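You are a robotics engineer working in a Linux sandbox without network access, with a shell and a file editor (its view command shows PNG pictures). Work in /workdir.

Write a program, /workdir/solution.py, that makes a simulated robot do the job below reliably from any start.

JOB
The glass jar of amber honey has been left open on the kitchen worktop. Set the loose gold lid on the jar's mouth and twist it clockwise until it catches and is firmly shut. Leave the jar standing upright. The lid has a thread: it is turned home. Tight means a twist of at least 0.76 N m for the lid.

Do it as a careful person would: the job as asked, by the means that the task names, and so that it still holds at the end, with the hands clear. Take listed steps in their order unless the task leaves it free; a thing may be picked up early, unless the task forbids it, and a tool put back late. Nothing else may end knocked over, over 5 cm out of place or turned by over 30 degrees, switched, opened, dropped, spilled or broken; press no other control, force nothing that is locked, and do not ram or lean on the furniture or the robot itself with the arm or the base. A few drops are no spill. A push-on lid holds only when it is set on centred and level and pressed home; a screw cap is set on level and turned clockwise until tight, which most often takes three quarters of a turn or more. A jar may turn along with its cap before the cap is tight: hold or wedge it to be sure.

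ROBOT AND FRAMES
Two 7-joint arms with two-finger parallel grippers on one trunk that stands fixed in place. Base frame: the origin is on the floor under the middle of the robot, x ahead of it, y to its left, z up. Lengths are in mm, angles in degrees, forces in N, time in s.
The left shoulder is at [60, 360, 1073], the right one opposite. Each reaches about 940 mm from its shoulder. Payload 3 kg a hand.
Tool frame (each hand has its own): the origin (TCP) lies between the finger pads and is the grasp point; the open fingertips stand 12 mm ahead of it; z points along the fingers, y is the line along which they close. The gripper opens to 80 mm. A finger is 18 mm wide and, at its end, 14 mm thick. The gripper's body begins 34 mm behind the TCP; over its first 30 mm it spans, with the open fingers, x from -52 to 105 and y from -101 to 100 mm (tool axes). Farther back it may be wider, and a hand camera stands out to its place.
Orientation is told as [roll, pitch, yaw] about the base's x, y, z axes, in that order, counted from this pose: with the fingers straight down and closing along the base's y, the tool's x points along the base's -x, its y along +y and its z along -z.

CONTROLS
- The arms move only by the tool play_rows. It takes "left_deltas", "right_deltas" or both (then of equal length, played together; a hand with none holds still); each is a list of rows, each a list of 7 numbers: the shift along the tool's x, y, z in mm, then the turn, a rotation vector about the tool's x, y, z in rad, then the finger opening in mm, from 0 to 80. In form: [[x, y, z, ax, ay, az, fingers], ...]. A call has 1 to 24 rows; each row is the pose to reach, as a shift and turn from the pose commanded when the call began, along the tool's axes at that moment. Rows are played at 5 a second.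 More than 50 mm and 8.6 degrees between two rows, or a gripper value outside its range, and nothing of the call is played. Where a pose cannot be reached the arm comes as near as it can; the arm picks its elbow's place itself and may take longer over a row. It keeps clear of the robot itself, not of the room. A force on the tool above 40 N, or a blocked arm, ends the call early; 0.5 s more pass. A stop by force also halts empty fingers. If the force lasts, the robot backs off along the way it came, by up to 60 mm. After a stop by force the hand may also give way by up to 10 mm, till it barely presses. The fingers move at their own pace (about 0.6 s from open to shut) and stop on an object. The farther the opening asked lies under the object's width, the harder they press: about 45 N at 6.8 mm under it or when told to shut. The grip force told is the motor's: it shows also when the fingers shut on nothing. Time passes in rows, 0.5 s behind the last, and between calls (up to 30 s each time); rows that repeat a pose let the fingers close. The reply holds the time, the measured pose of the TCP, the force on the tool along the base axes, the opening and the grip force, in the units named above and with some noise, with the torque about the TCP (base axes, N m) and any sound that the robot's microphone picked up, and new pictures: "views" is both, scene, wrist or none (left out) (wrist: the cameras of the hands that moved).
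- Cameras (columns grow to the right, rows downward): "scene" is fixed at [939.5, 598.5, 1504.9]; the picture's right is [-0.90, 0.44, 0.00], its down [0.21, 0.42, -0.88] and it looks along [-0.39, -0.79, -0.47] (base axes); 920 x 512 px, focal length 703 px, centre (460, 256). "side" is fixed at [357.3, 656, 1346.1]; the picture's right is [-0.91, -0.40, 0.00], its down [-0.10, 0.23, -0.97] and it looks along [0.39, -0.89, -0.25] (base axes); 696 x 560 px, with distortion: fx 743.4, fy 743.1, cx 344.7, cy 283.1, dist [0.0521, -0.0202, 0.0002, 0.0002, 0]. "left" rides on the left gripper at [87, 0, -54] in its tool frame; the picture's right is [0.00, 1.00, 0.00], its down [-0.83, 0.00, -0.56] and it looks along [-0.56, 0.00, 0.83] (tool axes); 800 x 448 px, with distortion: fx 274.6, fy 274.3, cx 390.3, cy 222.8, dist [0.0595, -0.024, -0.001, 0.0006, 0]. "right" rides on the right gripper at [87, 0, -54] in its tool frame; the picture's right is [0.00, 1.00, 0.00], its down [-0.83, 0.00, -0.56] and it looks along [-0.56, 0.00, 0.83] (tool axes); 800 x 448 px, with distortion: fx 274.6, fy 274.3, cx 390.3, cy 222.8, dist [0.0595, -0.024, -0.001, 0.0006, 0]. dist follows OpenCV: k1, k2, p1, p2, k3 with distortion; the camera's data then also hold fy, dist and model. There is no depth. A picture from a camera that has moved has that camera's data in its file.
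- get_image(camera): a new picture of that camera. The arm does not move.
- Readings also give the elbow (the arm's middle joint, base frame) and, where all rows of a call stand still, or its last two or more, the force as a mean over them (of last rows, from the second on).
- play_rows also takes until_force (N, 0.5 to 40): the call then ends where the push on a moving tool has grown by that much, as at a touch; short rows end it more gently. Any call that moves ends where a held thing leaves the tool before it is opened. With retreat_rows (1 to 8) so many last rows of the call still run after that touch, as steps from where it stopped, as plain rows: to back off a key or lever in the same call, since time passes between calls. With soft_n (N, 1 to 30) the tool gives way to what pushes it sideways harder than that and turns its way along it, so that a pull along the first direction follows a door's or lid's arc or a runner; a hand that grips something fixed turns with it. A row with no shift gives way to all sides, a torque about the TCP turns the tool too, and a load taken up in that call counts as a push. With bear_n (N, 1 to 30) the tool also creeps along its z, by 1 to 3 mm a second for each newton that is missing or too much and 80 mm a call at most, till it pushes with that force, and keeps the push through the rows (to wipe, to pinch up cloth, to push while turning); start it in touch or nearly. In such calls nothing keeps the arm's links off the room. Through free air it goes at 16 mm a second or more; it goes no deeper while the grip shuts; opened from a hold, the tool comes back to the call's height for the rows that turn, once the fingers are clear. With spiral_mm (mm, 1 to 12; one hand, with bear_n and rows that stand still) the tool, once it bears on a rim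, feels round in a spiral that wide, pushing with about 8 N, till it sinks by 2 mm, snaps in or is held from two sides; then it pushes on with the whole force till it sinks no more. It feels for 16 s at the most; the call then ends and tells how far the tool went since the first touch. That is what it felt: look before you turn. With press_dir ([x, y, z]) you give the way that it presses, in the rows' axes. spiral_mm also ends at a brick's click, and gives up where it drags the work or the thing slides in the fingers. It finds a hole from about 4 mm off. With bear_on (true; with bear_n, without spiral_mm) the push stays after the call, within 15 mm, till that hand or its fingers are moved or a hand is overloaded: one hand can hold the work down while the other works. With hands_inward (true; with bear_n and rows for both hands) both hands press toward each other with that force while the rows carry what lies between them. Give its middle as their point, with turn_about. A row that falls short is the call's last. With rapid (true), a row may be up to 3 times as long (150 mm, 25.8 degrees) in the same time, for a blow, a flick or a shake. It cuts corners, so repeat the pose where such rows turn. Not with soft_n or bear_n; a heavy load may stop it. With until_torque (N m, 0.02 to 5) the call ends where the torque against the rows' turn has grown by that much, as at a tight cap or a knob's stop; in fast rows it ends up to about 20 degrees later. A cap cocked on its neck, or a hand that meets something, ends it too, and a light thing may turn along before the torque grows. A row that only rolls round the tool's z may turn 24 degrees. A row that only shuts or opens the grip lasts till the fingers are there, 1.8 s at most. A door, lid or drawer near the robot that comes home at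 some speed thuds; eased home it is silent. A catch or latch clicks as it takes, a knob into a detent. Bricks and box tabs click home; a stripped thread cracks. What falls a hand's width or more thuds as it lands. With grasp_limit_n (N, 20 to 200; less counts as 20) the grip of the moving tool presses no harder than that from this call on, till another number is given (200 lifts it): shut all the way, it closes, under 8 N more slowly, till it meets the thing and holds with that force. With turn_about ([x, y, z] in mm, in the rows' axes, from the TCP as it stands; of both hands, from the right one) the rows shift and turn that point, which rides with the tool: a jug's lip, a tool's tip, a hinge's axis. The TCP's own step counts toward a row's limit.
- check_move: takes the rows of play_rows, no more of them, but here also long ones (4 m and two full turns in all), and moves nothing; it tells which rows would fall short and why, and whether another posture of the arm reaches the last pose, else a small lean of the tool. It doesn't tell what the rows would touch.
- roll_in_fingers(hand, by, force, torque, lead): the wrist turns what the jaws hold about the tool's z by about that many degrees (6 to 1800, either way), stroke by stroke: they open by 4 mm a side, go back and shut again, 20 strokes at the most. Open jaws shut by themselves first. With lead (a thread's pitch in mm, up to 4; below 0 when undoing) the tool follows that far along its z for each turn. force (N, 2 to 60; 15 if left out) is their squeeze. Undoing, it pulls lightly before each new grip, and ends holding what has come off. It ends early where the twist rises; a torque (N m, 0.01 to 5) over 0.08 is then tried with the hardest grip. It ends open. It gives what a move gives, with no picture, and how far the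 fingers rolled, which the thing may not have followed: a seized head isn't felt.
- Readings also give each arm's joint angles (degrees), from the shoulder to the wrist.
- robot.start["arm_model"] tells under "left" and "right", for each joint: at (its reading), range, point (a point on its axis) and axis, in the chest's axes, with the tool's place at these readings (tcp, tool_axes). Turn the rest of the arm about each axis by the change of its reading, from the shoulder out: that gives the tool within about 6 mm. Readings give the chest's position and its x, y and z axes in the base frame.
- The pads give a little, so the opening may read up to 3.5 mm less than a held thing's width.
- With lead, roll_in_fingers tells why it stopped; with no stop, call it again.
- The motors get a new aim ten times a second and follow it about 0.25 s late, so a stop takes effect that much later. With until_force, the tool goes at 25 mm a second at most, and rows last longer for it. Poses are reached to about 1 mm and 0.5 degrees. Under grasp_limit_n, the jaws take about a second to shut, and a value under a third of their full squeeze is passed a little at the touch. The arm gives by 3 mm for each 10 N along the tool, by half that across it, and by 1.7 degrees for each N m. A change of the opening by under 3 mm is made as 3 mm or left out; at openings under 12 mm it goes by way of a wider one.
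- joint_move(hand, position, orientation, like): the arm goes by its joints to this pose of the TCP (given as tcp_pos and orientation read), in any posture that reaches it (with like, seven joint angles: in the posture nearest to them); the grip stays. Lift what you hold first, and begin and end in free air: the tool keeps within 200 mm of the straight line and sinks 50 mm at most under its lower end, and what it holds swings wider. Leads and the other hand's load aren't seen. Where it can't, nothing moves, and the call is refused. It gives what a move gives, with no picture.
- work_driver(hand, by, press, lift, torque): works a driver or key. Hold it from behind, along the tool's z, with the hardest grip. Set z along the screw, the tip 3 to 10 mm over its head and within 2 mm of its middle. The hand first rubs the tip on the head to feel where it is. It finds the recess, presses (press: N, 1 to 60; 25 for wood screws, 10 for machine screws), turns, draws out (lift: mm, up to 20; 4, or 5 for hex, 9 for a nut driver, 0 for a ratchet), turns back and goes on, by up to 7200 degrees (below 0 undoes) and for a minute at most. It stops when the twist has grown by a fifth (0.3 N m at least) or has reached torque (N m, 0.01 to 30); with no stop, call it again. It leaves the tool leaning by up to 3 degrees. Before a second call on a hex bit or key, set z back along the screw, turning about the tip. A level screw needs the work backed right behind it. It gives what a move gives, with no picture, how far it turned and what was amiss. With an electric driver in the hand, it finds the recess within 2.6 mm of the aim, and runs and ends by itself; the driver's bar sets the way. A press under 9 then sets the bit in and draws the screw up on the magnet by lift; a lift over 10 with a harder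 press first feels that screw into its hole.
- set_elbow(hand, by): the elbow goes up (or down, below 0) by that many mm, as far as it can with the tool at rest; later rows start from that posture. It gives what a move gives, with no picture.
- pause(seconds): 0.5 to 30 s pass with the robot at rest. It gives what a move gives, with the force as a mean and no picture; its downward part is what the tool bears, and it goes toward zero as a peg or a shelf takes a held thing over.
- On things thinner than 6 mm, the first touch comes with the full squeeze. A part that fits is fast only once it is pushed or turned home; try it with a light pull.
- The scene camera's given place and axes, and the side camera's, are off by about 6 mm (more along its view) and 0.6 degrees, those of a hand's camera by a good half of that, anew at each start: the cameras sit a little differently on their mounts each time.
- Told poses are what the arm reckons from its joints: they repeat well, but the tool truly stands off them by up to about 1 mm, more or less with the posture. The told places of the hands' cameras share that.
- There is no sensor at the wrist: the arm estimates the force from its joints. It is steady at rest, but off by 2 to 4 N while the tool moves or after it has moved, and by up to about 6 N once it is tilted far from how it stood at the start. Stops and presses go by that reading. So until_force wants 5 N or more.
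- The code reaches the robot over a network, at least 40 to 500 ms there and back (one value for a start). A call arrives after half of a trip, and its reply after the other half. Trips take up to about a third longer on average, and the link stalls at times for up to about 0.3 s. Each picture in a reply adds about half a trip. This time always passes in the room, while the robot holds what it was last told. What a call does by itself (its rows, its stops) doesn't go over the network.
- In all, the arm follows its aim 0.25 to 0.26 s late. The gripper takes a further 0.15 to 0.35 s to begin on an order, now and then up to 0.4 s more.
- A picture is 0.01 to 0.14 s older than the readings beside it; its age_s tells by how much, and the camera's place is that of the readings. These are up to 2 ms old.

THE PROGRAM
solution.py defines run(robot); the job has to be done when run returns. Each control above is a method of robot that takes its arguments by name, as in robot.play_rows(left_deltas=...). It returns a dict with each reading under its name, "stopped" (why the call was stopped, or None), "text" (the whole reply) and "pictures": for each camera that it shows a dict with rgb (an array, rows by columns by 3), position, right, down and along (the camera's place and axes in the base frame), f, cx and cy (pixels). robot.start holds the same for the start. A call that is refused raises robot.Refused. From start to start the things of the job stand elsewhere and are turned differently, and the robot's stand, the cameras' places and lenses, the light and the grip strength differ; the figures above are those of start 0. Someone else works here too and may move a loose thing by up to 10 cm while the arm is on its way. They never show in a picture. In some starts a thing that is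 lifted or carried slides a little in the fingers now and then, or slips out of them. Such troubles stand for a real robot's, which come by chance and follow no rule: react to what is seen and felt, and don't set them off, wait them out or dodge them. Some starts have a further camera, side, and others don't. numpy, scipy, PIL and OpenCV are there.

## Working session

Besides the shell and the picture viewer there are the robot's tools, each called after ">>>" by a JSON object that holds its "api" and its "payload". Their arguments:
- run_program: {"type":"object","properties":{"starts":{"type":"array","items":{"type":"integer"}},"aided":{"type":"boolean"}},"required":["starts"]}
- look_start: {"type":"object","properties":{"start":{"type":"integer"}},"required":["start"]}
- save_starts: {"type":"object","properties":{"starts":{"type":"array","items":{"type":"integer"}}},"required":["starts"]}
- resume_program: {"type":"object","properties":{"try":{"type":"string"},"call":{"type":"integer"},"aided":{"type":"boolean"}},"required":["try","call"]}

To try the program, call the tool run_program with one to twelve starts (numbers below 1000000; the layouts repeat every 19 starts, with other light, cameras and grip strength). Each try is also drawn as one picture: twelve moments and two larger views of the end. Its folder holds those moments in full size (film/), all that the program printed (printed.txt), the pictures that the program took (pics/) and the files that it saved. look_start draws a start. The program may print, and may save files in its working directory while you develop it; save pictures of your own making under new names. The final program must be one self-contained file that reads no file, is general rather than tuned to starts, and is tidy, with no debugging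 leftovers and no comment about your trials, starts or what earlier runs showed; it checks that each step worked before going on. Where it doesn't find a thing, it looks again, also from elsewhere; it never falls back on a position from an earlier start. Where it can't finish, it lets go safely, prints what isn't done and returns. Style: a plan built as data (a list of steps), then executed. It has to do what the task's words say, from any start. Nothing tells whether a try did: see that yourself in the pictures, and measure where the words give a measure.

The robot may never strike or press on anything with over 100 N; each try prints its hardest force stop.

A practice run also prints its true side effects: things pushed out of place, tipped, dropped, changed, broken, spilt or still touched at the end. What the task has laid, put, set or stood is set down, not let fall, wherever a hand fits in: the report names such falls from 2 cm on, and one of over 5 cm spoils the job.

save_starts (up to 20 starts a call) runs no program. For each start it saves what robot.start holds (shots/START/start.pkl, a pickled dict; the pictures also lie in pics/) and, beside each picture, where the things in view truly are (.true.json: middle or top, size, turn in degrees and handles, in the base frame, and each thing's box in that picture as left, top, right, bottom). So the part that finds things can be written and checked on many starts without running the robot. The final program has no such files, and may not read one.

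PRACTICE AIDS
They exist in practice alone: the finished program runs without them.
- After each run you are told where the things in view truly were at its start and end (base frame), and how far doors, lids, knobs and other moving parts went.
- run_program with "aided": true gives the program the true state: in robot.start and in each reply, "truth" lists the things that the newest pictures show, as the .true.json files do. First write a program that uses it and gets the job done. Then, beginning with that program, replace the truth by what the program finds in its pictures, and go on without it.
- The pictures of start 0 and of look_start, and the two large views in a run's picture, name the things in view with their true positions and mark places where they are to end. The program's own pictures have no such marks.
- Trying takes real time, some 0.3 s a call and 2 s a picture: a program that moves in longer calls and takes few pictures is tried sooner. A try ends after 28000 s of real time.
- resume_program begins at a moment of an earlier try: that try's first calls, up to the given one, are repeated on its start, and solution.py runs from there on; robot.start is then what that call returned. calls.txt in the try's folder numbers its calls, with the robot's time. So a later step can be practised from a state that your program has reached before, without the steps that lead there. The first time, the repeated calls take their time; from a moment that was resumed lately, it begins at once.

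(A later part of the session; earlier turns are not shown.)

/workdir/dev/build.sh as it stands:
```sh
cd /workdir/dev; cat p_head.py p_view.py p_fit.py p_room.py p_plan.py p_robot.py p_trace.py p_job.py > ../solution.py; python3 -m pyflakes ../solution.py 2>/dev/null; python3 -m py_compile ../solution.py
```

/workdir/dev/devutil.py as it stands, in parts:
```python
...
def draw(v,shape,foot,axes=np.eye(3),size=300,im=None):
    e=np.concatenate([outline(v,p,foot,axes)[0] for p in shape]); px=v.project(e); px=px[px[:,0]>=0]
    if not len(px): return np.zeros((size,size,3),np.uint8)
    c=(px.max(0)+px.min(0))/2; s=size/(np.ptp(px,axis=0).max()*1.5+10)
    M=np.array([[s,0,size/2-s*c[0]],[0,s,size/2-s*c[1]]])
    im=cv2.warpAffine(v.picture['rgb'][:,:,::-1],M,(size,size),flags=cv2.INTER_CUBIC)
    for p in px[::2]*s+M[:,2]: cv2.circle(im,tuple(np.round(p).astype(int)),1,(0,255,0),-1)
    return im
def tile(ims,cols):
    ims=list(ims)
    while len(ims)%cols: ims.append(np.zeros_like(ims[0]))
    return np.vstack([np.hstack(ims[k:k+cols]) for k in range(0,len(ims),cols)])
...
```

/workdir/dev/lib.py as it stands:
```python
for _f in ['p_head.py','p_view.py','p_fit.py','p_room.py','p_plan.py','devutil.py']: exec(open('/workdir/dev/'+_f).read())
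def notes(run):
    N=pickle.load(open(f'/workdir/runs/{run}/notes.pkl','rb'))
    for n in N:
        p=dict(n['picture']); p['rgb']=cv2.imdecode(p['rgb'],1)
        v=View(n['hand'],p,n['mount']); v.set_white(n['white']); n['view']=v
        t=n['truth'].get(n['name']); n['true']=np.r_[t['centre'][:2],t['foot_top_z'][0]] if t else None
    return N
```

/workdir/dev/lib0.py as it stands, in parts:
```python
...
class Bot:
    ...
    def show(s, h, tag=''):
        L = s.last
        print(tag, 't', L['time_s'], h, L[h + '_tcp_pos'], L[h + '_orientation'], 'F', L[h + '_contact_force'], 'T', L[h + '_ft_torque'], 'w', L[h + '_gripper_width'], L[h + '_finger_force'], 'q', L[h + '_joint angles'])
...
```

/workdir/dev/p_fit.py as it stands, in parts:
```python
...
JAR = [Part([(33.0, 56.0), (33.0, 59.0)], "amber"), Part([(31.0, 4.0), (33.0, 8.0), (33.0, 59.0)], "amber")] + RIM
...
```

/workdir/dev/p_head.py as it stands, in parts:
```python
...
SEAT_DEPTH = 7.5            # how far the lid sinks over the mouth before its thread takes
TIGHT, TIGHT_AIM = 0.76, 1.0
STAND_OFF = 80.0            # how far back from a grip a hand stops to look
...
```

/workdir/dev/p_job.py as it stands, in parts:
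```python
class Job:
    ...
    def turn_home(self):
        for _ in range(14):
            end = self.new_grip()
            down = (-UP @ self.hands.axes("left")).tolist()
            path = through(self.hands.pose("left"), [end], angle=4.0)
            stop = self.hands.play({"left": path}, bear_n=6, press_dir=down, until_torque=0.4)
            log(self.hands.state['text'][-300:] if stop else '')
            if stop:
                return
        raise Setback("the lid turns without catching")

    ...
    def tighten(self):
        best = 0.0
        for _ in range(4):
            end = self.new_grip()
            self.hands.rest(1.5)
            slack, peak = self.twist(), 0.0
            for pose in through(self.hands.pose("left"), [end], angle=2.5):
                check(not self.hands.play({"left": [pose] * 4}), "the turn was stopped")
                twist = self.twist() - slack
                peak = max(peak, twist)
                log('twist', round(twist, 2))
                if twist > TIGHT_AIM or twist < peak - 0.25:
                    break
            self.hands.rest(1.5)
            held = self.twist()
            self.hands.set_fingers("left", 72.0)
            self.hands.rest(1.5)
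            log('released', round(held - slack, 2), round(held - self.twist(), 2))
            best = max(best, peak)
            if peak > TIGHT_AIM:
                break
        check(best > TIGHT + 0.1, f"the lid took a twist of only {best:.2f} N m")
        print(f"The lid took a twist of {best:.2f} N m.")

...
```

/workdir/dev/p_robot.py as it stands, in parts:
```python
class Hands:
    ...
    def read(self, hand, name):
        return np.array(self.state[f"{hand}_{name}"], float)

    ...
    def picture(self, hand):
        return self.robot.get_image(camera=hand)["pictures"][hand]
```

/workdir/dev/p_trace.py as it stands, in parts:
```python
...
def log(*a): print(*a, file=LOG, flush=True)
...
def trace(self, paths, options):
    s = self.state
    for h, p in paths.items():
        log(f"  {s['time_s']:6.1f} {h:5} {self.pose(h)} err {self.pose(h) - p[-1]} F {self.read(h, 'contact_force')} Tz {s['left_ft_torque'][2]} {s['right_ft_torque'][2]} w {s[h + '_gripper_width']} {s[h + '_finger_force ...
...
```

```bash
cd /workdir/runs; sed -n '/== hold the jar/,$p' 011_start0/trace.txt | cut -c1-215
```

```text
== hold the jar
    54.7 right [ 676.2 -183.3 1134.3  -84.9  -82. ] err [-26.1   0.6 161.4   0.1  -0. ] F [-0.4 -2.2 -2.1] Tz -0.05 -0.05 w 79.6 0.1 
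    56.6 right [ 702.7 -184.4  972.2  -85.   -82. ] err [ 0.4 -0.5 -0.7  0.  -0. ] F [ 0.4 -2.9 -2.3] Tz -0.16 0.14 w 79.6 0.1 
  SEE close jar [ 697.  -104.3  911.1] sure 0.56 err [-0.  -4.3  1.1] tilt 0 yaw 9.0 
    61.0 right [ 698.8 -123.9  964.5  -85.1  -81.9] err [ 0.1  0.1  0.6 -0.1  0.1] F [ 0.  -5.7 -3.5] Tz -0.11 -0.13 w 79.6 0.0 
  SEE rim jar [697.1 -99.4 909. ] sure 0.84 err [ 0.1  0.6 -1. ] tilt 0 yaw 9.0 
    63.2 right [ 697.6 -104.5  959.9  -85.1  -82.2] err [ 0.  -0.1  0.2 -0.1 -0.2] F [-0.5 -3.3 -2.5] Tz -0.19 -0.07 w 79.6 0.1 
    64.9 right [ 697.6 -104.5  960.   -85.1  -81.9] err [0.  0.  0.1 0.  0.3] F [-0.6 -3.6 -2.6] Tz -0.2 -0.02 w 69.4 45.0 
  SEE rim jar [ 697.6 -100.5  909.6] sure 0.88 err [ 0.6 -0.5 -0.4] tilt 0 yaw 9.0 
== pick up the lid
    68.6 left  [ 794.8   47.2 1001.1  -14.9   22. ] err [-0.4 -1.  -0.1  0.1  0. ] F [ 0.1 -0.4  0.4] Tz 0.07 0.05 w 79.9 0.1 
  SEE close lid [823.2  40.1 911.1] sure 0.52 err [1.2 0.1 1.1] tilt 0 yaw 90.0 
    73.8 left  [823.3  40.7 926.5 -14.9  22. ] err [ 0.1  0.6 -0.6  0.1  0. ] F [-1.3 -0.5  2. ] Tz 0.0 0.02 w 79.9 0.1 
    75.4 left  [823.3  40.8 926.7 -14.9  22. ] err [0.  0.1 0.2 0.  0. ] F [-1.3 -0.5  2. ] Tz -0.01 0.01 w 57.8 44.4 
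    79.3 left  [ 697.5 -100.4 1034.6  -60.1   21.6] err [-0.1  0.1 -0.1 -0.1 -0.4] F [ 0.5 -0.3  1.2] Tz 0.02 0.07 w 57.8 44.6 
== set the lid on the mouth
  SEE hover lid [ 697.8  -98.9 1016.7] sure 0.86 err [ 0.8  0.1 -1.3] tilt 1 yaw 45.0 axis [ 0.2 -0.4] [-0.1 -1.6 -8. ] 0.44
    81.2 left  [ 697.7 -102.3 1026.2  -60.1   21.8] err [ 0.3 -0.3 -0.4  0.   0.2] F [ 0.9 -0.9  1.3] Tz -0.04 0.07 w 57.8 44.5 
  SEE hover lid [ 697.8 -101.2 1008.3] sure 0.81 err [ 0.8 -0.2 -0.7] tilt 0 yaw 45.0 axis [0.  0.5] [-0.1  0.7  0.3] -0.41
    82.6 left  [ 697.7 -102.3 1026.3  -60.1   21.8] err [ 0.1 -0.5 -0.2  0.   0. ] F [ 0.8 -0.9  1.3] Tz -0.05 0.08 w 57.8 45.2 
  SEE hover lid [ 697.7 -101.2 1008.3] sure 0.81 err [ 0.7 -0.2 -0.7] tilt 0 yaw 45.0 axis [0.1 0.4] [-0.1  0.7  0.3] -0.27
    84.2 left  [ 696.9 -101.7 1026.6  -60.1   21.6] err [-0.7  0.2  0.1  0.  -0.2] F [ 0.8 -1.4  1.2] Tz 0.01 0.08 w 57.8 44.8 
  SEE hover lid [ 697.3 -100.3 1008.7] sure 0.83 err [ 0.3 -0.3 -1.3] tilt 1 yaw 45.0 axis [-0.3 -0.8] [ 0.4 -0.3 -0.1] 0.51
    86.3 left  [ 697.4 -101.1 1014.9  -60.1   22. ] err [ 0.5  0.6  3.8 -0.   0.4] F [ 2.5 -1.4  2.2] Tz 0.0 0.11 w 57.8 45.0 stopped in row 4 (left hand): the force on the tool changed by as much as was asked; the 
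  SEE seat lid [ 697.1 -100.5  997.2] sure 0.72 err [ 0.1 -0.5 -0.8] tilt 0 yaw 45.0 axis [-1.3 -0. ] [-0.6  0.  87.6] [ 0.1  0.9 87.3]
== turn the lid until it catches
    88.1 left  [ 697.4 -101.1 1014.9  -60.    21.9] err [ 0.   0.   0.   0.  -0.1] F [ 1.7 -1.4  1.5] Tz 0.02 0.07 w 71.7 0.1 
    89.6 left  [ 697.  -100.8 1007.6  -40.4   22.3] err [-0.6 -0.3  0.5 -0.4  0.3] F [ 1.2 -2.5  1.5] Tz 0.08 0.05 w 71.7 0.0 
    91.4 left  [ 697.3 -100.5 1007.7  -39.9   22. ] err [ 0.3  0.3  0.1  0.5 -0.3] F [ 1.4 -3.1  4.3] Tz 0.18 0.09 w 58.5 44.5 
    95.7 left  [ 696.9 -100.8 1007.1 -110.2   21.9] err [-0.7 -0.3 -0.  -0.2 -0.1] F [-1.   2.6  6.9] Tz 0.12 0.13 w 58.5 44.9 

    97.9 left  [ 697.2 -101.1 1004.2 -110.2   21.9] err [ 0.3 -0.3 -2.9 -0.1 -0. ] F [ 1.2 -0.1  0.1] Tz 0.09 0.14 w 72.4 0.0 
   101.1 left  [ 698.  -100.8 1008.3  -39.9   22. ] err [ 0.4 -0.3  1.2  0.1  0. ] F [ 0.7 -0.9  1.1] Tz -0.1 0.19 w 72.4 0.0 
   102.9 left  [ 697.7 -100.8 1007.7  -40.1   21.9] err [-0.3  0.  -0.6 -0.1 -0.1] F [ 0.4 -0.6  0.9] Tz -0.03 0.15 w 58.5 44.5 
   107.2 left  [ 696.9 -101.  1007.  -109.8   22. ] err [-0.7 -0.5 -0.1  0.2  0. ] F [-2.4 -1.3  5.2] Tz 0.07 0.08 w 58.5 44.8 

   109.0 left  [ 697.7  -99.9 1004.5 -109.7   21.9] err [ 0.8  1.1 -2.5  0.  -0.1] F [1.  0.6 0.6] Tz 0.19 0.15 w 71.7 0.0 
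   111.9 left  [ 698.1 -100.9 1007.6  -40.2   22. ] err [ 0.5 -0.4  0.5 -0.2  0. ] F [ 0.3 -1.3  1.2] Tz 0.05 0.14 w 71.7 0.0 
   113.4 left  [ 698.2 -101.  1006.8  -40.3   22. ] err [ 0.1 -0.1 -0.8 -0.1 -0. ] F [ 0.4 -1.2  1.3] Tz 0.12 0.14 w 58.1 45.5 
   117.7 left  [ 696.9 -100.9 1005.9 -109.9   22.1] err [-0.7 -0.4 -1.2  0.1  0.1] F [ 0.8 -1.1  5.3] Tz 0.02 0.05 w 58.1 44.7 

   119.1 left  [ 697.2 -100.2 1004.1 -109.9   21.6] err [ 0.3  0.7 -1.8  0.  -0.5] F [1.8 0.4 2.9] Tz 0.08 0.03 w 72.1 0.0 
   122.0 left  [ 697.2 -101.  1007.8  -39.8   22.3] err [-0.4 -0.5  0.7  0.2  0.3] F [-0.4 -0.5  1.1] Tz 0.02 0.05 w 72.1 0.0 
   123.9 left  [ 697.6 -100.8 1007.7  -39.9   21.9] err [ 0.4  0.2 -0.1 -0.  -0.4] F [ 0.2 -0.8  3.7] Tz -0.02 0.01 w 58.1 44.2 
   127.0 left  [ 696.6 -101.  1007.3  -81.3   22. ] err [-1.  -0.5  0.2 28.7  0. ] F [0.6 0.1 3.3] Tz -0.18 0.26 w 58.1 45.0 stopped in row 12 (left hand): the torque grew by the amount asked; the commanded pose is 
1, -358.0, 1263.9]
left joints allow a turn about the tool's z of: [180.0, -180.0]
chest position: [-0.3, 0.1, 1073.0]
chest axes: [[1.0, 0.0, 0.0001], [0.0, 1.0, 0.0], [-0.0001, 0.0, 1.0]]
stopped in row 12 (left hand): the torque grew by the amount asked; the commanded pose is now the measured one
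== tighten the lid
   128.4 left  [ 696.6 -100.9 1007.3  -81.2   22.2] err [0.  0.1 0.  0.2 0.2] F [ 1.2 -0.5  2.1] Tz -0.01 0.08 w 72.1 0.1 
   130.5 left  [ 697.9 -100.9 1007.8  -39.8   22. ] err [ 0.3 -0.4  0.7  0.2  0. ] F [ 0.1 -2.   1.4] Tz 0.06 0.07 w 72.1 0.2 
   132.4 left  [ 698.1 -101.  1007.   -39.7   21.9] err [ 0.2 -0.1 -0.8  0.1 -0.1] F [ 0.2 -2.3  1.6] Tz -0.04 0.05 w 58.5 44.8 
   136.1 left  [ 698.2 -100.7 1007.   -41.1   22. ] err [ 0.1  0.3 -0.   1.   0.1] F [-0.7 -1.9  1.6] Tz 0.64 -0.57 w 58.8 45.2 
twist 0.66
   137.6 left  [ 698.3 -100.9 1007.   -44.3   22.1] err [ 0.2  0.1 -0.   0.2  0.2] F [ 0.6 -0.9  1.9] Tz 0.71 -0.64 w 58.8 44.8 
twist 0.73
   139.1 left  [ 698.3 -101.1 1007.   -47.3   21.6] err [ 0.2 -0.1 -0.  -0.4 -0.3] F [ 1.  -2.3  1.5] Tz 0.68 -0.6 w 58.5 43.5 
twist 0.7
   140.6 left  [ 697.7 -100.7 1006.9  -49.4   22. ] err [-0.3  0.2 -0.1 -0.1  0.1] F [-0.4 -1.6  1.6] Tz 0.65 -0.53 w 58.5 43.8 
twist 0.65
   142.2 left  [ 698.  -101.  1006.9  -52.    21.7] err [-0.  -0.1 -0.1 -0.2 -0.2] F [ 1.8 -3.8  1.8] Tz 0.56 -0.37 w 58.1 42.5 
twist 0.52
   143.7 left  [ 697.7 -100.6 1006.9  -54.3   22.2] err [-0.3  0.3 -0.1 -0.1  0.3] F [-0.2 -2.3  1.5] Tz 0.35 -0.39 w 57.8 41.2 
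twist 0.42
   147.3 left  [ 698.2 -100.9 1007.4  -54.7   22. ] err [ 0.4 -0.4  0.5 -0.5 -0.2] F [ 0.9 -1.6  0.8] Tz -0.1 0.02 w 71.7 0.0 
released 0.39 0.38
   150.5 left  [ 697.8 -100.9 1006.8  -54.8   22.2] err [-0.3  0.  -0.4 -0.   0.2] F [ 0.6 -2.   0.9] Tz -0.13 0.0 w 71.7 0.1 
   152.0 left  [ 698.  -100.7 1007.2  -40.3   21.9] err [ 0.4 -0.2  0.1 -0.3 -0.1] F [-0.3 -1.1  1.8] Tz -0.02 0.02 w 71.7 0.1 
   153.7 left  [ 697.7 -100.8 1007.8  -40.3   21.9] err [-0.3 -0.1  0.6  0.   0. ] F [-0.4 -1.1  1.8] Tz -0.02 0.02 w 58.5 45.3 
   157.4 left  [ 697.9 -101.  1007.8  -41.3   21.8] err [ 0.2 -0.2  0.   1.4 -0.1] F [-0.5 -1.6  2.1] Tz 0.67 -0.61 w 58.5 44.7 
twist 0.61
   158.9 left  [ 697.3 -100.6 1007.8  -45.1   22.1] err [-0.4  0.2  0.   0.1  0.2] F [ 0.2 -2.6  1. ] Tz 0.82 -0.75 w 58.5 44.6 
twist 0.75
   160.4 left  [ 697.7 -100.6 1007.6  -48.1   21.9] err [ 0.   0.2 -0.1 -0.4 -0. ] F [-0.7 -2.6  1.6] Tz 0.78 -0.76 w 58.5 44.7 
twist 0.74
   161.9 left  [ 697.5 -100.3 1007.7  -50.    21.9] err [-0.2  0.5 -0.   0.2 -0. ] F [-0.7 -1.5  1.4] Tz 0.7 -0.75 w 58.5 45.0 
twist 0.7
   163.4 left  [ 697.9 -100.6 1008.1  -52.9   21.9] err [ 0.2  0.2  0.4 -0.2 -0. ] F [-0.7  0.5  1.4] Tz 0.47 -0.54 w 58.1 43.3 
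twist 0.48
   167.0 left  [ 697.9 -100.8 1007.7  -53.7   21.6] err [ 0.1 -0.2 -0.5 -0.6 -0.2] F [ 1.7 -1.7  1.4] Tz -0.09 0.07 w 72.1 0.1 
released 0.34 0.47
   170.1 left  [ 697.8 -100.8 1007.6  -53.7   21.6] err [0. 0. 0. 0. 0.] F [ 1.6 -1.6  1.4] Tz -0.09 0.05 w 72.1 0.1 
   171.4 left  [ 698.  -100.6 1007.5  -40.2   22.3] err [ 0.4 -0.1  0.4 -0.2  0.3] F [-0.2 -1.3  0.9] Tz 0.03 0.06 w 72.1 0.0 
   173.2 left  [ 697.7 -101.  1007.4  -40.2   22.4] err [-0.3 -0.4 -0.1 -0.1  0.1] F [ 0.  -1.9  0.8] Tz 0.05 0.07 w 58.5 44.7 
   176.9 left  [ 698.  -100.8 1007.4  -41.4   22.4] err [0.3 0.2 0.  1.2 0. ] F [ 0.2 -1.6  1. ] Tz 0.67 -0.8 w 58.5 45.0 
twist 0.63
   178.4 left  [ 698.2 -100.8 1007.4  -44.5   22.4] err [0.5 0.2 0.  0.7 0. ] F [ 0.2 -2.8  1.4] Tz 1.05 -1.09 w 58.5 45.0 
twist 0.96
   179.9 left  [ 697.6 -100.7 1007.3  -47.9   22.2] err [-0.1  0.2 -0.1 -0.2 -0.2] F [0.9 0.7 1.7] Tz 0.75 -1.07 w 58.5 45.2 
twist 0.8
   181.4 left  [ 697.4 -100.7 1007.4  -50.5   22.2] err [-0.3  0.2  0.  -0.4 -0.1] F [0.3 0.9 1.5] Tz 0.76 -1.04 w 58.5 44.7 
twist 0.79
   182.9 left  [ 697.1 -100.7 1007.5  -52.6   22.3] err [-0.6  0.2  0.1 -0.  -0. ] F [0.2 1.9 1.5] Tz 0.73 -0.91 w 58.5 45.3 
twist 0.71
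   184.4 left  [ 697.8 -101.3 1007.9  -55.2   22.2] err [ 0.1 -0.4  0.6 -0.1 -0.1] F [-2.7  3.2  2. ] Tz 0.72 -0.8 w 58.1 44.2 
twist 0.65
   187.9 left  [ 697.7 -101.6 1007.   -56.4   22.5] err [ 0.   0.3 -0.4 -0.5  0.3] F [ 0.2 -1.2  0.3] Tz 0.02 0.01 w 72.1 0.0 
released 0.28 0.35
   191.0 left  [ 698.  -101.1 1007.   -56.4   22.2] err [ 0.1  0.3  0.1 -0.  -0.3] F [ 0.  -1.1  0.3] Tz 0.03 -0.05 w 72.1 0.1 
   192.6 left  [ 697.6 -100.7 1007.2  -40.    22.5] err [-0.  -0.2  0.1  0.   0.5] F [ 0.4 -1.8  1.6] Tz 0.01 -0.06 w 72.1 0.1 
   194.2 left  [ 697.8 -101.  1007.8  -40.    22.2] err [ 0.2 -0.3  0.6 -0.  -0.3] F [ 0.8 -2.   4.1] Tz -0.07 -0.04 w 58.1 44.5 
   197.9 left  [ 697.8 -101.3 1007.7  -41.    22.1] err [ 0.1 -0.3  0.   1.3 -0.1] F [ 0.9 -2.7  4.1] Tz 0.62 -0.68 w 58.1 45.0 
twist 0.65
   199.4 left  [ 697.9 -101.  1007.5  -44.2   22.3] err [ 0.2 -0.  -0.2  0.5  0.1] F [ 0.8 -0.8  2. ] Tz 0.94 -1.04 w 58.1 45.1 
twist 0.99
   200.9 left  [ 697.6 -100.3 1007.5  -47.3   22.3] err [-0.1  0.7 -0.1 -0.1  0.1] F [ 2.7 -1.9  1.4] Tz 0.91 -1.06 w 58.5 45.0 
twist 0.99
   202.4 left  [ 697.4 -100.4 1007.5  -49.6   21.9] err [-0.3  0.5 -0.1 -0.  -0.3] F [1.6 2.2 1.5] Tz 0.82 -1.06 w 58.5 45.2 
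twist 0.94
   203.9 left  [ 697.9 -101.3 1007.7  -52.5   22.1] err [ 0.2 -0.4  0.1 -0.5 -0.1] F [0.8 2.7 1.4] Tz 0.84 -0.86 w 58.5 45.2 
twist 0.85
   205.4 left  [ 697.7 -101.1 1007.8  -54.2   22.3] err [ 0.  -0.2  0.2  0.3  0.1] F [0.4 3.2 1.1] Tz 0.77 -0.83 w 58.5 45.2 
twist 0.8
   206.9 left  [ 697.6 -100.9 1008.   -57.1   22.3] err [-0.1 -0.   0.4 -0.2  0.1] F [-0.7  3.4  2.4] Tz 0.56 -0.72 w 58.1 45.5 
twist 0.64
   211.4 left  [ 696.9 -101.4 1006.9  -58.1   22.1] err [-0.8 -0.6 -1.1 -0.9 -0.2] F [1.4 1.3 2.5] Tz -0.21 -0.03 w 72.1 0.1 
released 0.57 0.66
== see that the lid is home
   217.3 left  [ 627.6  251.  1180.8  -25.    20.1] err [ 2.6  1.  -0.3 -0.   0.1] F [ 0.  -0.9  1.6] Tz 0.09 0.0 w 72.1 0.1 
  SEE home lid [ 697.7 -100.2  994.4] sure 0.77 err [ 0.7 -0.2 -1.6] tilt 0 yaw 144.0 axis [0.2 0.3] [ 0.1  0.4 84.8]
== let go
   219.0 right [ 697.6 -104.4  959.8  -85.8  -82.1] err [ 0.   0.   0.  -0.1 -0. ] F [-0.1 -2.4 -1.7] Tz 0.07 0.0 w 79.9 0.0 
   224.5 right [ 625.  -225.1 1180.9  -15.   -17.4] err [  0.   24.9  -0.2 -40.  -37.4] F [ 0.2  0.  -1.4] Tz 0.01 -0.01 w 79.9 0.1 
   227.0 right [ 625.2 -251.  1182.    24.5   20.3] err [ 0.2 -1.   0.9 -0.5  0.3] F [-0.3 -1.2 -0.2] Tz -0.11 0.02 w 79.9 0.1 
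```

```bash
cd /workdir/runs; for s in 1 3 4; do echo "#### $s"; grep -E "SEE|twist|released|Could|== turn|== tigh|TEXT" 011_start$s/trace.txt | cut -c1-190 | awk '/^twist/{printf "%s ", $2; next} {print}'; done
```

```text
#### 1
  SEE find jar [726.2 -60.3 909.2] sure 0.59 err [ 0.2 -1.3 -0.8] tilt 0 yaw -179.0 
  SEE find lid [732.7 105.4 909.2] sure 0.65 err [ 2.7 -0.6 -0.8] tilt 0 yaw 90.0 
  SEE close jar [731.7 -72.7 909.2] sure 0.36 err [  5.7 -13.7  -0.8] tilt 0 yaw -179.0 
Could not hold the jar: it is no longer where it was seen
  SEE find jar [726.2 -58.3 909.2] sure 0.59 err [ 0.2  0.7 -0.8] tilt 0 yaw -179.0 
  SEE find lid [733.7 107.7 909.2] sure 0.61 err [ 3.7  1.7 -0.8] tilt 0 yaw 90.0 
  SEE close jar [726.4 -62.3 909.2] sure 0.48 err [ 0.4 -3.3 -0.8] tilt 0 yaw -179.0 
  SEE rim jar [726.3 -60.4 909.1] sure 0.96 err [ 0.3 -1.4 -0.9] tilt 0 yaw -179.0 
  SEE rim jar [726.7 -61.1 909.2] sure 0.97 err [ 0.7 -2.1 -0.8] tilt 0 yaw -179.0 
  SEE close lid [732.7 106.7 909.2] sure 0.81 err [ 2.7  0.7 -0.8] tilt 0 yaw 90.0 
  SEE hover lid [ 726.5  -61.8 1013.8] sure 0.83 err [ 0.5 -0.8 -0.2] tilt 2 yaw 52.0 axis [-1.1  1.6] [ 0.2  0.7 -5.5] -1.92
  SEE hover lid [ 726.8  -60.7 1009.1] sure 0.85 err [ 0.8 -1.7  0.1] tilt 2 yaw 52.0 axis [-1.4  1.7] [-0.2 -0.4 -0.9] -2.19
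  SEE hover lid [ 726.3  -60.  1007.9] sure 0.82 err [ 0.3 -1.  -0.1] tilt 1 yaw 52.0 axis [-0.2 -0.1] [ 0.4 -1.1  0.3] -0.1
  SEE hover lid [ 725.9  -61.1 1007.8] sure 0.81 err [ 0.9 -1.1 -0.2] tilt 1 yaw 52.0 axis [-0.2 -0.7] [ 0.8 -0.   0.4] 0.39
  SEE hover lid [ 726.8  -61.2 1007.4] sure 0.8 err [ 0.8 -1.2 -0.6] tilt 1 yaw 52.0 axis [-0.1 -0.1] [-0.1  0.1  0.8] 0.02
  SEE seat lid [726.8 -61.  997.5] sure 0.73 err [ 0.8 -1.  -0.5] tilt 0 yaw 52.0 axis [-0.2  0. ] [ 0.1  0.  88.3] [ 0.3  0.2 88.7]
== turn the lid until it catches
== tighten the lid
0.11 0.15 0.1 0.09 0.02 0.03 -0.07 -0.04 -0.07 -0.06 -0.05 0.05 0.1 0.2 0.39 0.49 0.49 0.52 0.8 0.86 1.04    TEXT ["left hand out of reach, approached as far as the arm can: row 1 (row 1: the arm can't take that pose from this posture; short by 0.0 mm and 3.0 degrees)"]
released 1.02 1.03
  SEE home lid [727.2 -61.7 994.8] sure 0.78 err [ 0.2 -1.7 -1.2] tilt 0 yaw 151.0 axis [-0.2 -0.1] [ 0.5 -0.7 85.6]
#### 3
  SEE find jar [801.8 112.8 909.9] sure 0.6 err [-1.2 -0.2 -0.1] tilt 0 yaw -7.0 
  SEE find lid [681.2 141.5 909.9] sure 0.91 err [ 1.2  1.5 -0.1] tilt 0 yaw 90.0 
  SEE close jar [802.9 113.2 909.9] sure 0.55 err [-0.1  0.2 -0.1] tilt 0 yaw -7.0 
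  SEE close jar [650.9 -11.6 909.9] sure 0.62 err [-1.1 -1.6 -0.1] tilt 0 yaw -7.0 
  SEE rim jar [651.1  -8.9 909. ] sure 0.87 err [-0.9  1.1 -1. ] tilt 0 yaw -7.0 
  SEE rim jar [650.6  -8.7 908.9] sure 0.9 err [-0.4  0.3 -1.1] tilt 0 yaw -7.0 
  SEE close lid [680.9 140.9 909.9] sure 0.7 err [ 0.9  0.9 -0.1] tilt 0 yaw 90.0 
  SEE hover lid [ 649.4   -6.9 1015.7] sure 0.84 err [-0.6  1.1 -1.3] tilt 1 yaw -10.0 axis [-0.6  0.1] [ 1.2 -1.8 -7.8] -0.31
  SEE hover lid [ 650.5   -9.  1007.7] sure 0.77 err [-0.5  1.  -2.3] tilt 0 yaw -10.0 axis [ 0.1 -0.7] [0.1 0.3 0.2] 0.66
  SEE seat lid [649.9  -8.9 996.3] sure 0.66 err [-1.1  0.1 -1.7] tilt 0 yaw -10.0 axis [-1.5 -1.2] [-0.7 -0.2 87.4] [-0.1  0.1 87.6]
== turn the lid until it catches
== tighten the lid
0.65 0.7 0.98 0.94 1.14 released 1.12 0.99
  SEE home lid [650.9  -8.7 993.5] sure 0.78 err [-0.1  0.3 -2.5] tilt 0 yaw 92.0 axis [ 0.  -0.4] [ 0.3 -0.  84.6]
#### 4
  SEE find jar [804.8  74.9 910.6] sure 0.61 err [-1.2 -1.1  0.6] tilt 0 yaw 72.0 
  SEE find lid [687.9  38.  910.6] sure 0.66 err [-0.1 -2.   0.6] tilt 0 yaw 90.0 
  SEE close jar [800.8  76.9 910.6] sure 0.43 err [-5.2  0.9  0.6] tilt 0 yaw 72.0 
  SEE close jar [647.1 -74.4 910.6] sure 0.57 err [-0.9 -3.4  0.6] tilt 0 yaw 72.0 
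  SEE rim jar [648.3 -70.7 909. ] sure 0.96 err [ 0.3  0.3 -1. ] tilt 0 yaw 72.0 
  SEE rim jar [649.1 -70.8 909. ] sure 0.96 err [ 0.1  0.2 -1. ] tilt 0 yaw 72.0 
  SEE close lid [688.6  38.3 910.6] sure 0.66 err [ 0.6 -1.7  0.6] tilt 0 yaw 90.0 
  SEE hover lid [ 648.5  -69.1 1016.8] sure 0.83 err [ 0.5 -0.1 -1.2] tilt 0 yaw 95.0 axis [0.6 0.6] [ 0.6 -1.7 -8.9] -0.34
  SEE hover lid [ 648.6  -70.  1008.4] sure 0.83 err [ 0.6 -0.  -1.6] tilt 0 yaw 95.0 axis [0.5 0.6] [ 0.5 -0.8 -0.5] -0.4
  SEE hover lid [ 649.7  -71.  1007.4] sure 0.79 err [-0.3 -0.  -1.6] tilt 0 yaw 95.0 axis [-0.2  0.1] [-0.6  0.2  0.5] -0.19
  SEE hover lid [ 648.8  -71.1 1008.4] sure 0.82 err [-0.2 -0.1 -1.6] tilt 0 yaw 95.0 axis [ 0.9 -0.2] [ 0.3  0.3 -0.5] 0.48
  SEE seat lid [648.5 -70.9 996.6] sure 0.69 err [-0.5  0.1 -1.4] tilt 0 yaw 95.0 axis [-1.2  0.2] [-0.6 -0.1 87.7] [-0.3 -0.1 87.5]
== turn the lid until it catches
== tighten the lid
0.52 0.56 0.62 0.8 0.84 1.14 released 1.08 0.98
  SEE home lid [648.6 -70.8 994. ] sure 0.82 err [-0.4  0.2 -2. ] tilt 0 yaw -165.0 axis [-0.5  0.3] [-0.6 -0.  85. ]
```

```bash
cd /workdir/dev; cat > t10.py <<'E'
exec(open('lib.py').read())
ims=[]
for run,i in (('011_start1',0),('011_start4',0),('011_start0',0)):
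    n=notes(run)[i]
    ims.append(draw(n['view'],JAR,n['foot'],size=450)); ims.append(draw(n['view'],JAR,n['true'],size=450))
    v=n['view']; keep=v.picture['rgb']
    v.picture['rgb']=np.repeat((v.tint['amber']*500).astype(np.uint8)[...,None],3,2); ims.append(draw(v,JAR,n['true'],size=450))
cv2.imwrite('/tmp/a.png',tile(ims,3))
E
python3 t10.py
```

```text
(no output)
```

View /tmp/a.png

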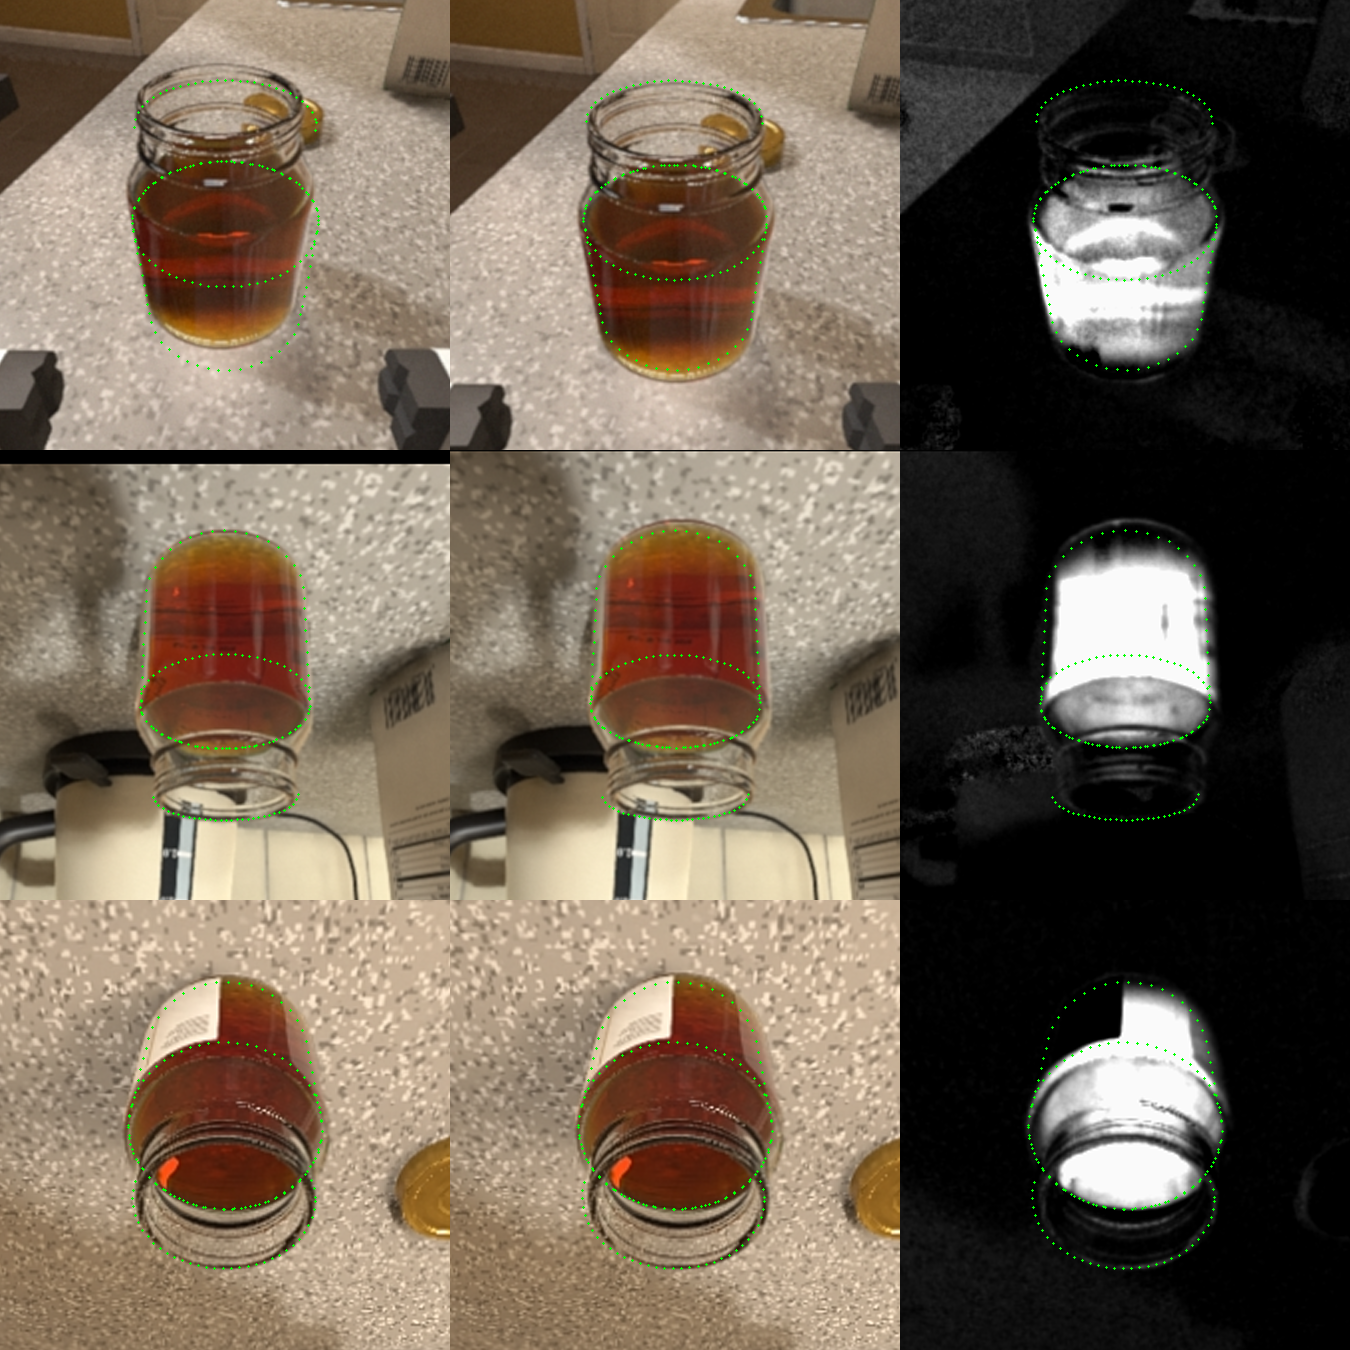

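```bash
cd /workdir/dev; python3 - <<'E'
s=open('p_job.py').read()
s=s.replace("if twist > TIGHT_AIM or twist < peak - 0.25:","if twist > TIGHT_AIM:")
s=s.replace("            if peak > TIGHT_AIM:\n","            if peak > TIGHT_AIM - 0.1:\n")
s=s.replace("            log(self.hands.state['text'][-300:] if stop else '')\n","")
open('p_job.py','w').write(s)
s=open('p_head.py').read()
s=s.replace("0.76, 1.0","0.76, 1.1")
open('p_head.py','w').write(s)
E
sh build.sh
cat > show.sh <<'E'
#!/bin/sh
# usage: show.sh run-prefix [pattern]
for d in /workdir/runs/$1*; do echo "#### $d $(grep -m1 -oE 'w 6[6-9]\.[0-9] [2-6][0-9]\.[0-9]' $d/trace.txt)"; grep -E "${2:-SEE (close|rim|seat|home)|twist|released|Could|TEXT}" $d/trace.txt | cut -c1-190 | awk '/^twist/{printf "%s ", $2; next} {print}'; done
E
chmod +x show.sh
```

```text
(no output)
```

>>> {"api": "run_program", "payload": {"starts": [2,5,6,7,8,9,10,11], "aided": true}}

```text
start 2: the program ran to its end; ended at 174 s after 83 calls; force stops 0; side effects: none; picture: runs/012_start2/film.png
truly, at the start (base frame, mm): honey jar middle [799.0, -131.0, 958.0], turned -152.0 degrees; lid middle [838.0, 180.0, 1111.0], turned -100.0 degrees; shelf stable milk carton middle [838.0, 180.0, 1011.0], turned -100.0 degrees; lid middle [730.0, 71.0, 917.0], turned 90.0 degrees
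truly, at the end (base frame, mm): honey jar middle [679.0, -99.0, 958.0], turned -155.0 degrees; lid middle [679.0, -99.0, 1003.0], turned 142.0 degrees; lid middle [838.0, 180.0, 1111.0], turned -100.0 degrees; shelf stable milk carton middle [838.0, 180.0, 1011.0], turned -100.0 degrees; tumbler middle [950.0, -299.0, 956.0], turned 90.0 degrees
truly, parts that move: kettle lid turns from 0 (shut) to 82 (open) degrees: -0 at the start, -0 to -0 on the way, -0 at the end; kettle switch turns from 0 (shut) to 14 (open) degrees: 0 at the start, 0 to 0 on the way, 0 at the end
The lid took a twist of 1.29 N m.

start 5: the program ran to its end; ended at 156 s after 76 calls; force stops 0; side effects: none; picture: runs/012_start5/film.png
truly, at the start (base frame, mm): honey jar middle [600.0, -65.0, 958.0], turned 179.0 degrees; lid middle [738.0, 230.0, 1111.0], turned -100.0 degrees; wall cupboard light button middle [833.0, 400.0, 1406.0], slid to -0.0 (shut 0.0, open 2.0); shelf stable milk carton middle [738.0, 230.0, 1011.0], turned -100.0 degrees; tumbler middle [719.0, -330.0, 956.0], turned 90.0 degrees; lid middle [847.0, -270.0, 1030.0], turned -80.0 degrees; lid middle [499.0, 40.0, 917.0], turned 90.0 degrees; kettle lid middle [928.0, 65.0, 1125.0], turned to -0.0 degrees (shut 0.0, open 82.0); cocoa tin middle [847.0, -270.0, 973.0], turned -80.0 degrees
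truly, at the end (base frame, mm): honey jar middle [602.0, -65.0, 958.0], turned 178.0 degrees; lid middle [738.0, 230.0, 1111.0], turned -100.0 degrees; lid middle [602.0, -65.0, 1003.0], turned -174.0 degrees; shelf stable milk carton middle [738.0, 230.0, 1011.0], turned -100.0 degrees; tumbler middle [719.0, -330.0, 956.0], turned 90.0 degrees; lid middle [847.0, -270.0, 1030.0], turned -80.0 degrees; cocoa tin middle [847.0, -270.0, 973.0], turned -80.0 degrees; wall cupboard light button middle [833.0, 400.0, 1406.0], slid to -0.0 (shut 0.0, open 2.0)
truly, parts that move: wall cupboard light button slides from 0 (shut) to 2 (open) mm: -0 at the start, -0 to -0 on the way, -0 at the end; kettle lid turns from 0 (shut) to 82 (open) degrees: -0 at the start, -0 to -0 on the way, -0 at the end; kettle switch turns from 0 (shut) to 14 (open) degrees: 0 at the start, 0 to 0 on the way, 0 at the end; kitchen unit cupboard door turns from 0 (shut) to 94 (open) degrees: 0 at the start, 0 to 0 on the way, 0 at the end
Could not hold the jar: it is no longer where it was seen
The lid took a twist of 1.14 N m.

start 6: the program ran to its end; ended at 167 s after 76 calls; force stops 0; side effects: none; picture: runs/012_start6/film.png
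truly, at the start (base frame, mm): honey jar middle [823.0, 55.0, 958.0], turned 103.0 degrees; lid middle [838.0, 230.0, 1111.0], turned -100.0 degrees; shelf stable milk carton middle [838.0, 230.0, 1011.0], turned -100.0 degrees; lid middle [730.0, -2.0, 917.0], turned 90.0 degrees
truly, at the end (base frame, mm): honey jar middle [680.0, -99.0, 958.0], turned 100.0 degrees; lid middle [680.0, -99.0, 1003.0], turned -164.0 degrees; lid middle [838.0, 230.0, 1111.0], turned -100.0 degrees; shelf stable milk carton middle [838.0, 230.0, 1011.0], turned -100.0 degrees
truly, parts that move: kettle lid turns from 0 (shut) to 82 (open) degrees: -0 at the start, -0 to -0 on the way, -0 at the end; kettle switch turns from 0 (shut) to 14 (open) degrees: 0 at the start, 0 to 0 on the way, 0 at the end; kitchen unit cupboard door turns from 0 (shut) to 94 (open) degrees: 0 at the start, 0 to 0 on the way, 0 at the end
The lid took a twist of 1.27 N m.

start 7: the program ran to its end; ended at 74 s after 32 calls; force stops 0; side effects: none; picture: runs/012_start7/film.png
truly, at the start (base frame, mm): honey jar middle [705.0, -181.0, 958.0], turned -12.0 degrees; lid middle [838.0, 230.0, 1111.0], turned -100.0 degrees; shelf stable milk carton middle [838.0, 230.0, 1011.0], turned -100.0 degrees; lid middle [768.0, 40.0, 917.0], turned 90.0 degrees
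truly, at the end (base frame, mm): honey jar middle [679.0, -111.0, 958.0], turned -15.0 degrees; lid middle [838.0, 230.0, 1111.0], turned -100.0 degrees; shelf stable milk carton middle [838.0, 230.0, 1011.0], turned -100.0 degrees; lid middle [768.0, 40.0, 917.0], turned 90.0 degrees; tumbler middle [988.0, -330.0, 956.0], turned 90.0 degrees; kettle switch middle [931.0, 12.0, 948.0], turned to 0.0 degrees (shut 0.0, open 14.0)
truly, parts that move: kettle lid turns from 0 (shut) to 82 (open) degrees: -0 at the start, -0 to -0 on the way, -0 at the end; kettle switch turns from 0 (shut) to 14 (open) degrees: 0 at the start, 0 to 0 on the way, 0 at the end
Could not hold the jar: it is no longer where it was seen
Could not take the hands clear: the move was stopped: stopped in row 4 (right hand): the arm was blocked; the commanded pose is now the measured one
Could not take the hands clear: the move was stopped: stopped in row 2 (right hand): the arm was blocked (hand on something outside); the commanded pose is now the measured one
Could not take the hands clear: the move was stopped: stopped in row 2 (right hand): the arm was blocked (hand on something outside); the commanded pose is now the measured one
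Could not take the hands clear: the move was stopped: stopped in row 2 (right hand): the arm was blocked (hand on something outside); the commanded pose is now the measured one
Could not take the hands clear: the move was stopped: stopped in row 2 (right hand): the arm was blocked (hand on something outside); the commanded pose is now the measured one

start 8: the program ran to its end; ended at 156 s after 76 calls; force stops 0; side effects: none; picture: runs/012_start8/film.png
truly, at the start (base frame, mm): honey jar middle [791.0, 65.0, 958.0], turned 39.0 degrees; lid middle [788.0, 230.0, 1111.0], turned -100.0 degrees; lid middle [570.0, 40.0, 917.0], turned 90.0 degrees; shelf stable milk carton middle [788.0, 230.0, 1011.0], turned -100.0 degrees; tumbler middle [790.0, -330.0, 956.0], turned 90.0 degrees
truly, at the end (base frame, mm): honey jar middle [629.0, -70.0, 958.0], turned 38.0 degrees; lid middle [788.0, 230.0, 1111.0], turned -100.0 degrees; lid middle [629.0, -70.0, 1003.0], turned -164.0 degrees; shelf stable milk carton middle [788.0, 230.0, 1011.0], turned -100.0 degrees; tumbler middle [790.0, -330.0, 956.0], turned 90.0 degrees; lid middle [918.0, -270.0, 1030.0], turned -80.0 degrees; cocoa tin middle [918.0, -270.0, 973.0], turned -80.0 degrees
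truly, parts that move: kettle lid turns from 0 (shut) to 82 (open) degrees: -0 at the start, -0 to -0 on the way, -0 at the end; kettle switch turns from 0 (shut) to 14 (open) degrees: 0 at the start, 0 to 0 on the way, 0 at the end; kitchen unit cupboard door turns from 0 (shut) to 94 (open) degrees: 0 at the start, 0 to 0 on the way, 0 at the end
The lid took a twist of 1.20 N m.

start 9: the program ran to its end; ended at 159 s after 76 calls; force stops 0; side effects: none; picture: runs/012_start9/film.png
truly, at the start (base frame, mm): honey jar middle [798.0, -79.0, 958.0], turned 23.0 degrees; lid middle [888.0, 230.0, 1111.0], turned -100.0 degrees; shelf stable milk carton middle [888.0, 230.0, 1011.0], turned -100.0 degrees; lid middle [662.0, 40.0, 917.0], turned 90.0 degrees
truly, at the end (base frame, mm): honey jar middle [698.0, -72.0, 958.0], turned 22.0 degrees; lid middle [698.0, -72.0, 1003.0], turned -165.0 degrees; lid middle [888.0, 230.0, 1111.0], turned -100.0 degrees; shelf stable milk carton middle [888.0, 230.0, 1011.0], turned -100.0 degrees; tumbler middle [882.0, -330.0, 956.0], turned 90.0 degrees; lid middle [1010.0, -270.0, 1030.0], turned -80.0 degrees; cocoa tin middle [1010.0, -270.0, 973.0], turned -80.0 degrees
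truly, parts that move: kettle lid turns from 0 (shut) to 82 (open) degrees: -0 at the start, -0 to -0 on the way, -0 at the end; kettle switch turns from 0 (shut) to 14 (open) degrees: 0 at the start, 0 to 0 on the way, 0 at the end; kitchen unit cupboard door turns from 0 (shut) to 94 (open) degrees: 0 at the start, 0 to 0 on the way, 0 at the end
The lid took a twist of 1.10 N m.

start 10: the program ran to its end; ended at 168 s after 82 calls; force stops 0; side effects: none; picture: runs/012_start10/film.png
truly, at the start (base frame, mm): honey jar middle [757.0, -52.0, 958.0], turned 19.0 degrees; lid middle [838.0, 230.0, 1111.0], turned -100.0 degrees; shelf stable milk carton middle [838.0, 230.0, 1011.0], turned -100.0 degrees; lid middle [786.0, 40.0, 917.0], turned 90.0 degrees
truly, at the end (base frame, mm): honey jar middle [676.0, -99.0, 958.0], turned 16.0 degrees; lid middle [676.0, -99.0, 1003.0], turned 133.0 degrees; lid middle [838.0, 230.0, 1111.0], turned -100.0 degrees; shelf stable milk carton middle [838.0, 230.0, 1011.0], turned -100.0 degrees; wall cupboard light button middle [933.0, 400.0, 1406.0], slid to -0.0 (shut 0.0, open 2.0)
truly, parts that move: wall cupboard light button slides from 0 (shut) to 2 (open) mm: -0 at the start, -0 to -0 on the way, -0 at the end; kettle lid turns from 0 (shut) to 82 (open) degrees: -0 at the start, -0 to -0 on the way, -0 at the end; kettle switch turns from 0 (shut) to 14 (open) degrees: 0 at the start, 0 to 0 on the way, 0 at the end
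The lid took a twist of 1.17 N m.

start 11: the program ran to its end; ended at 191 s after 115 calls; force stops 0; side effects: none; picture: runs/012_start11/film.png
truly, at the start (base frame, mm): honey jar middle [835.0, -115.0, 958.0], turned 15.0 degrees; lid middle [838.0, 180.0, 1111.0], turned -100.0 degrees; shelf stable milk carton middle [838.0, 180.0, 1011.0], turned -100.0 degrees; lid middle [730.0, 125.0, 917.0], turned 90.0 degrees
truly, at the end (base frame, mm): honey jar middle [707.0, -70.0, 958.0], turned 15.0 degrees; lid middle [838.0, 180.0, 1111.0], turned -100.0 degrees; lid middle [707.0, -70.0, 1003.0], turned 141.0 degrees; shelf stable milk carton middle [838.0, 180.0, 1011.0], turned -100.0 degrees; tumbler middle [950.0, -245.0, 956.0], turned 90.0 degrees
truly, parts that move: kettle lid turns from 0 (shut) to 82 (open) degrees: -0 at the start, -0 to -0 on the way, -0 at the end; kettle switch turns from 0 (shut) to 14 (open) degrees: 0 at the start, 0 to 0 on the way, 0 at the end
Could not bring the jar within reach of both hands: it is no longer where it was seen
Could not bring the jar within reach of both hands: it is no longer where it was seen
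Could not bring the jar within reach of both hands: it is no longer where it was seen
Could not bring the jar within reach of both hands: it is no longer where it was seen
The lid took a twist of 1.27 N m.
```

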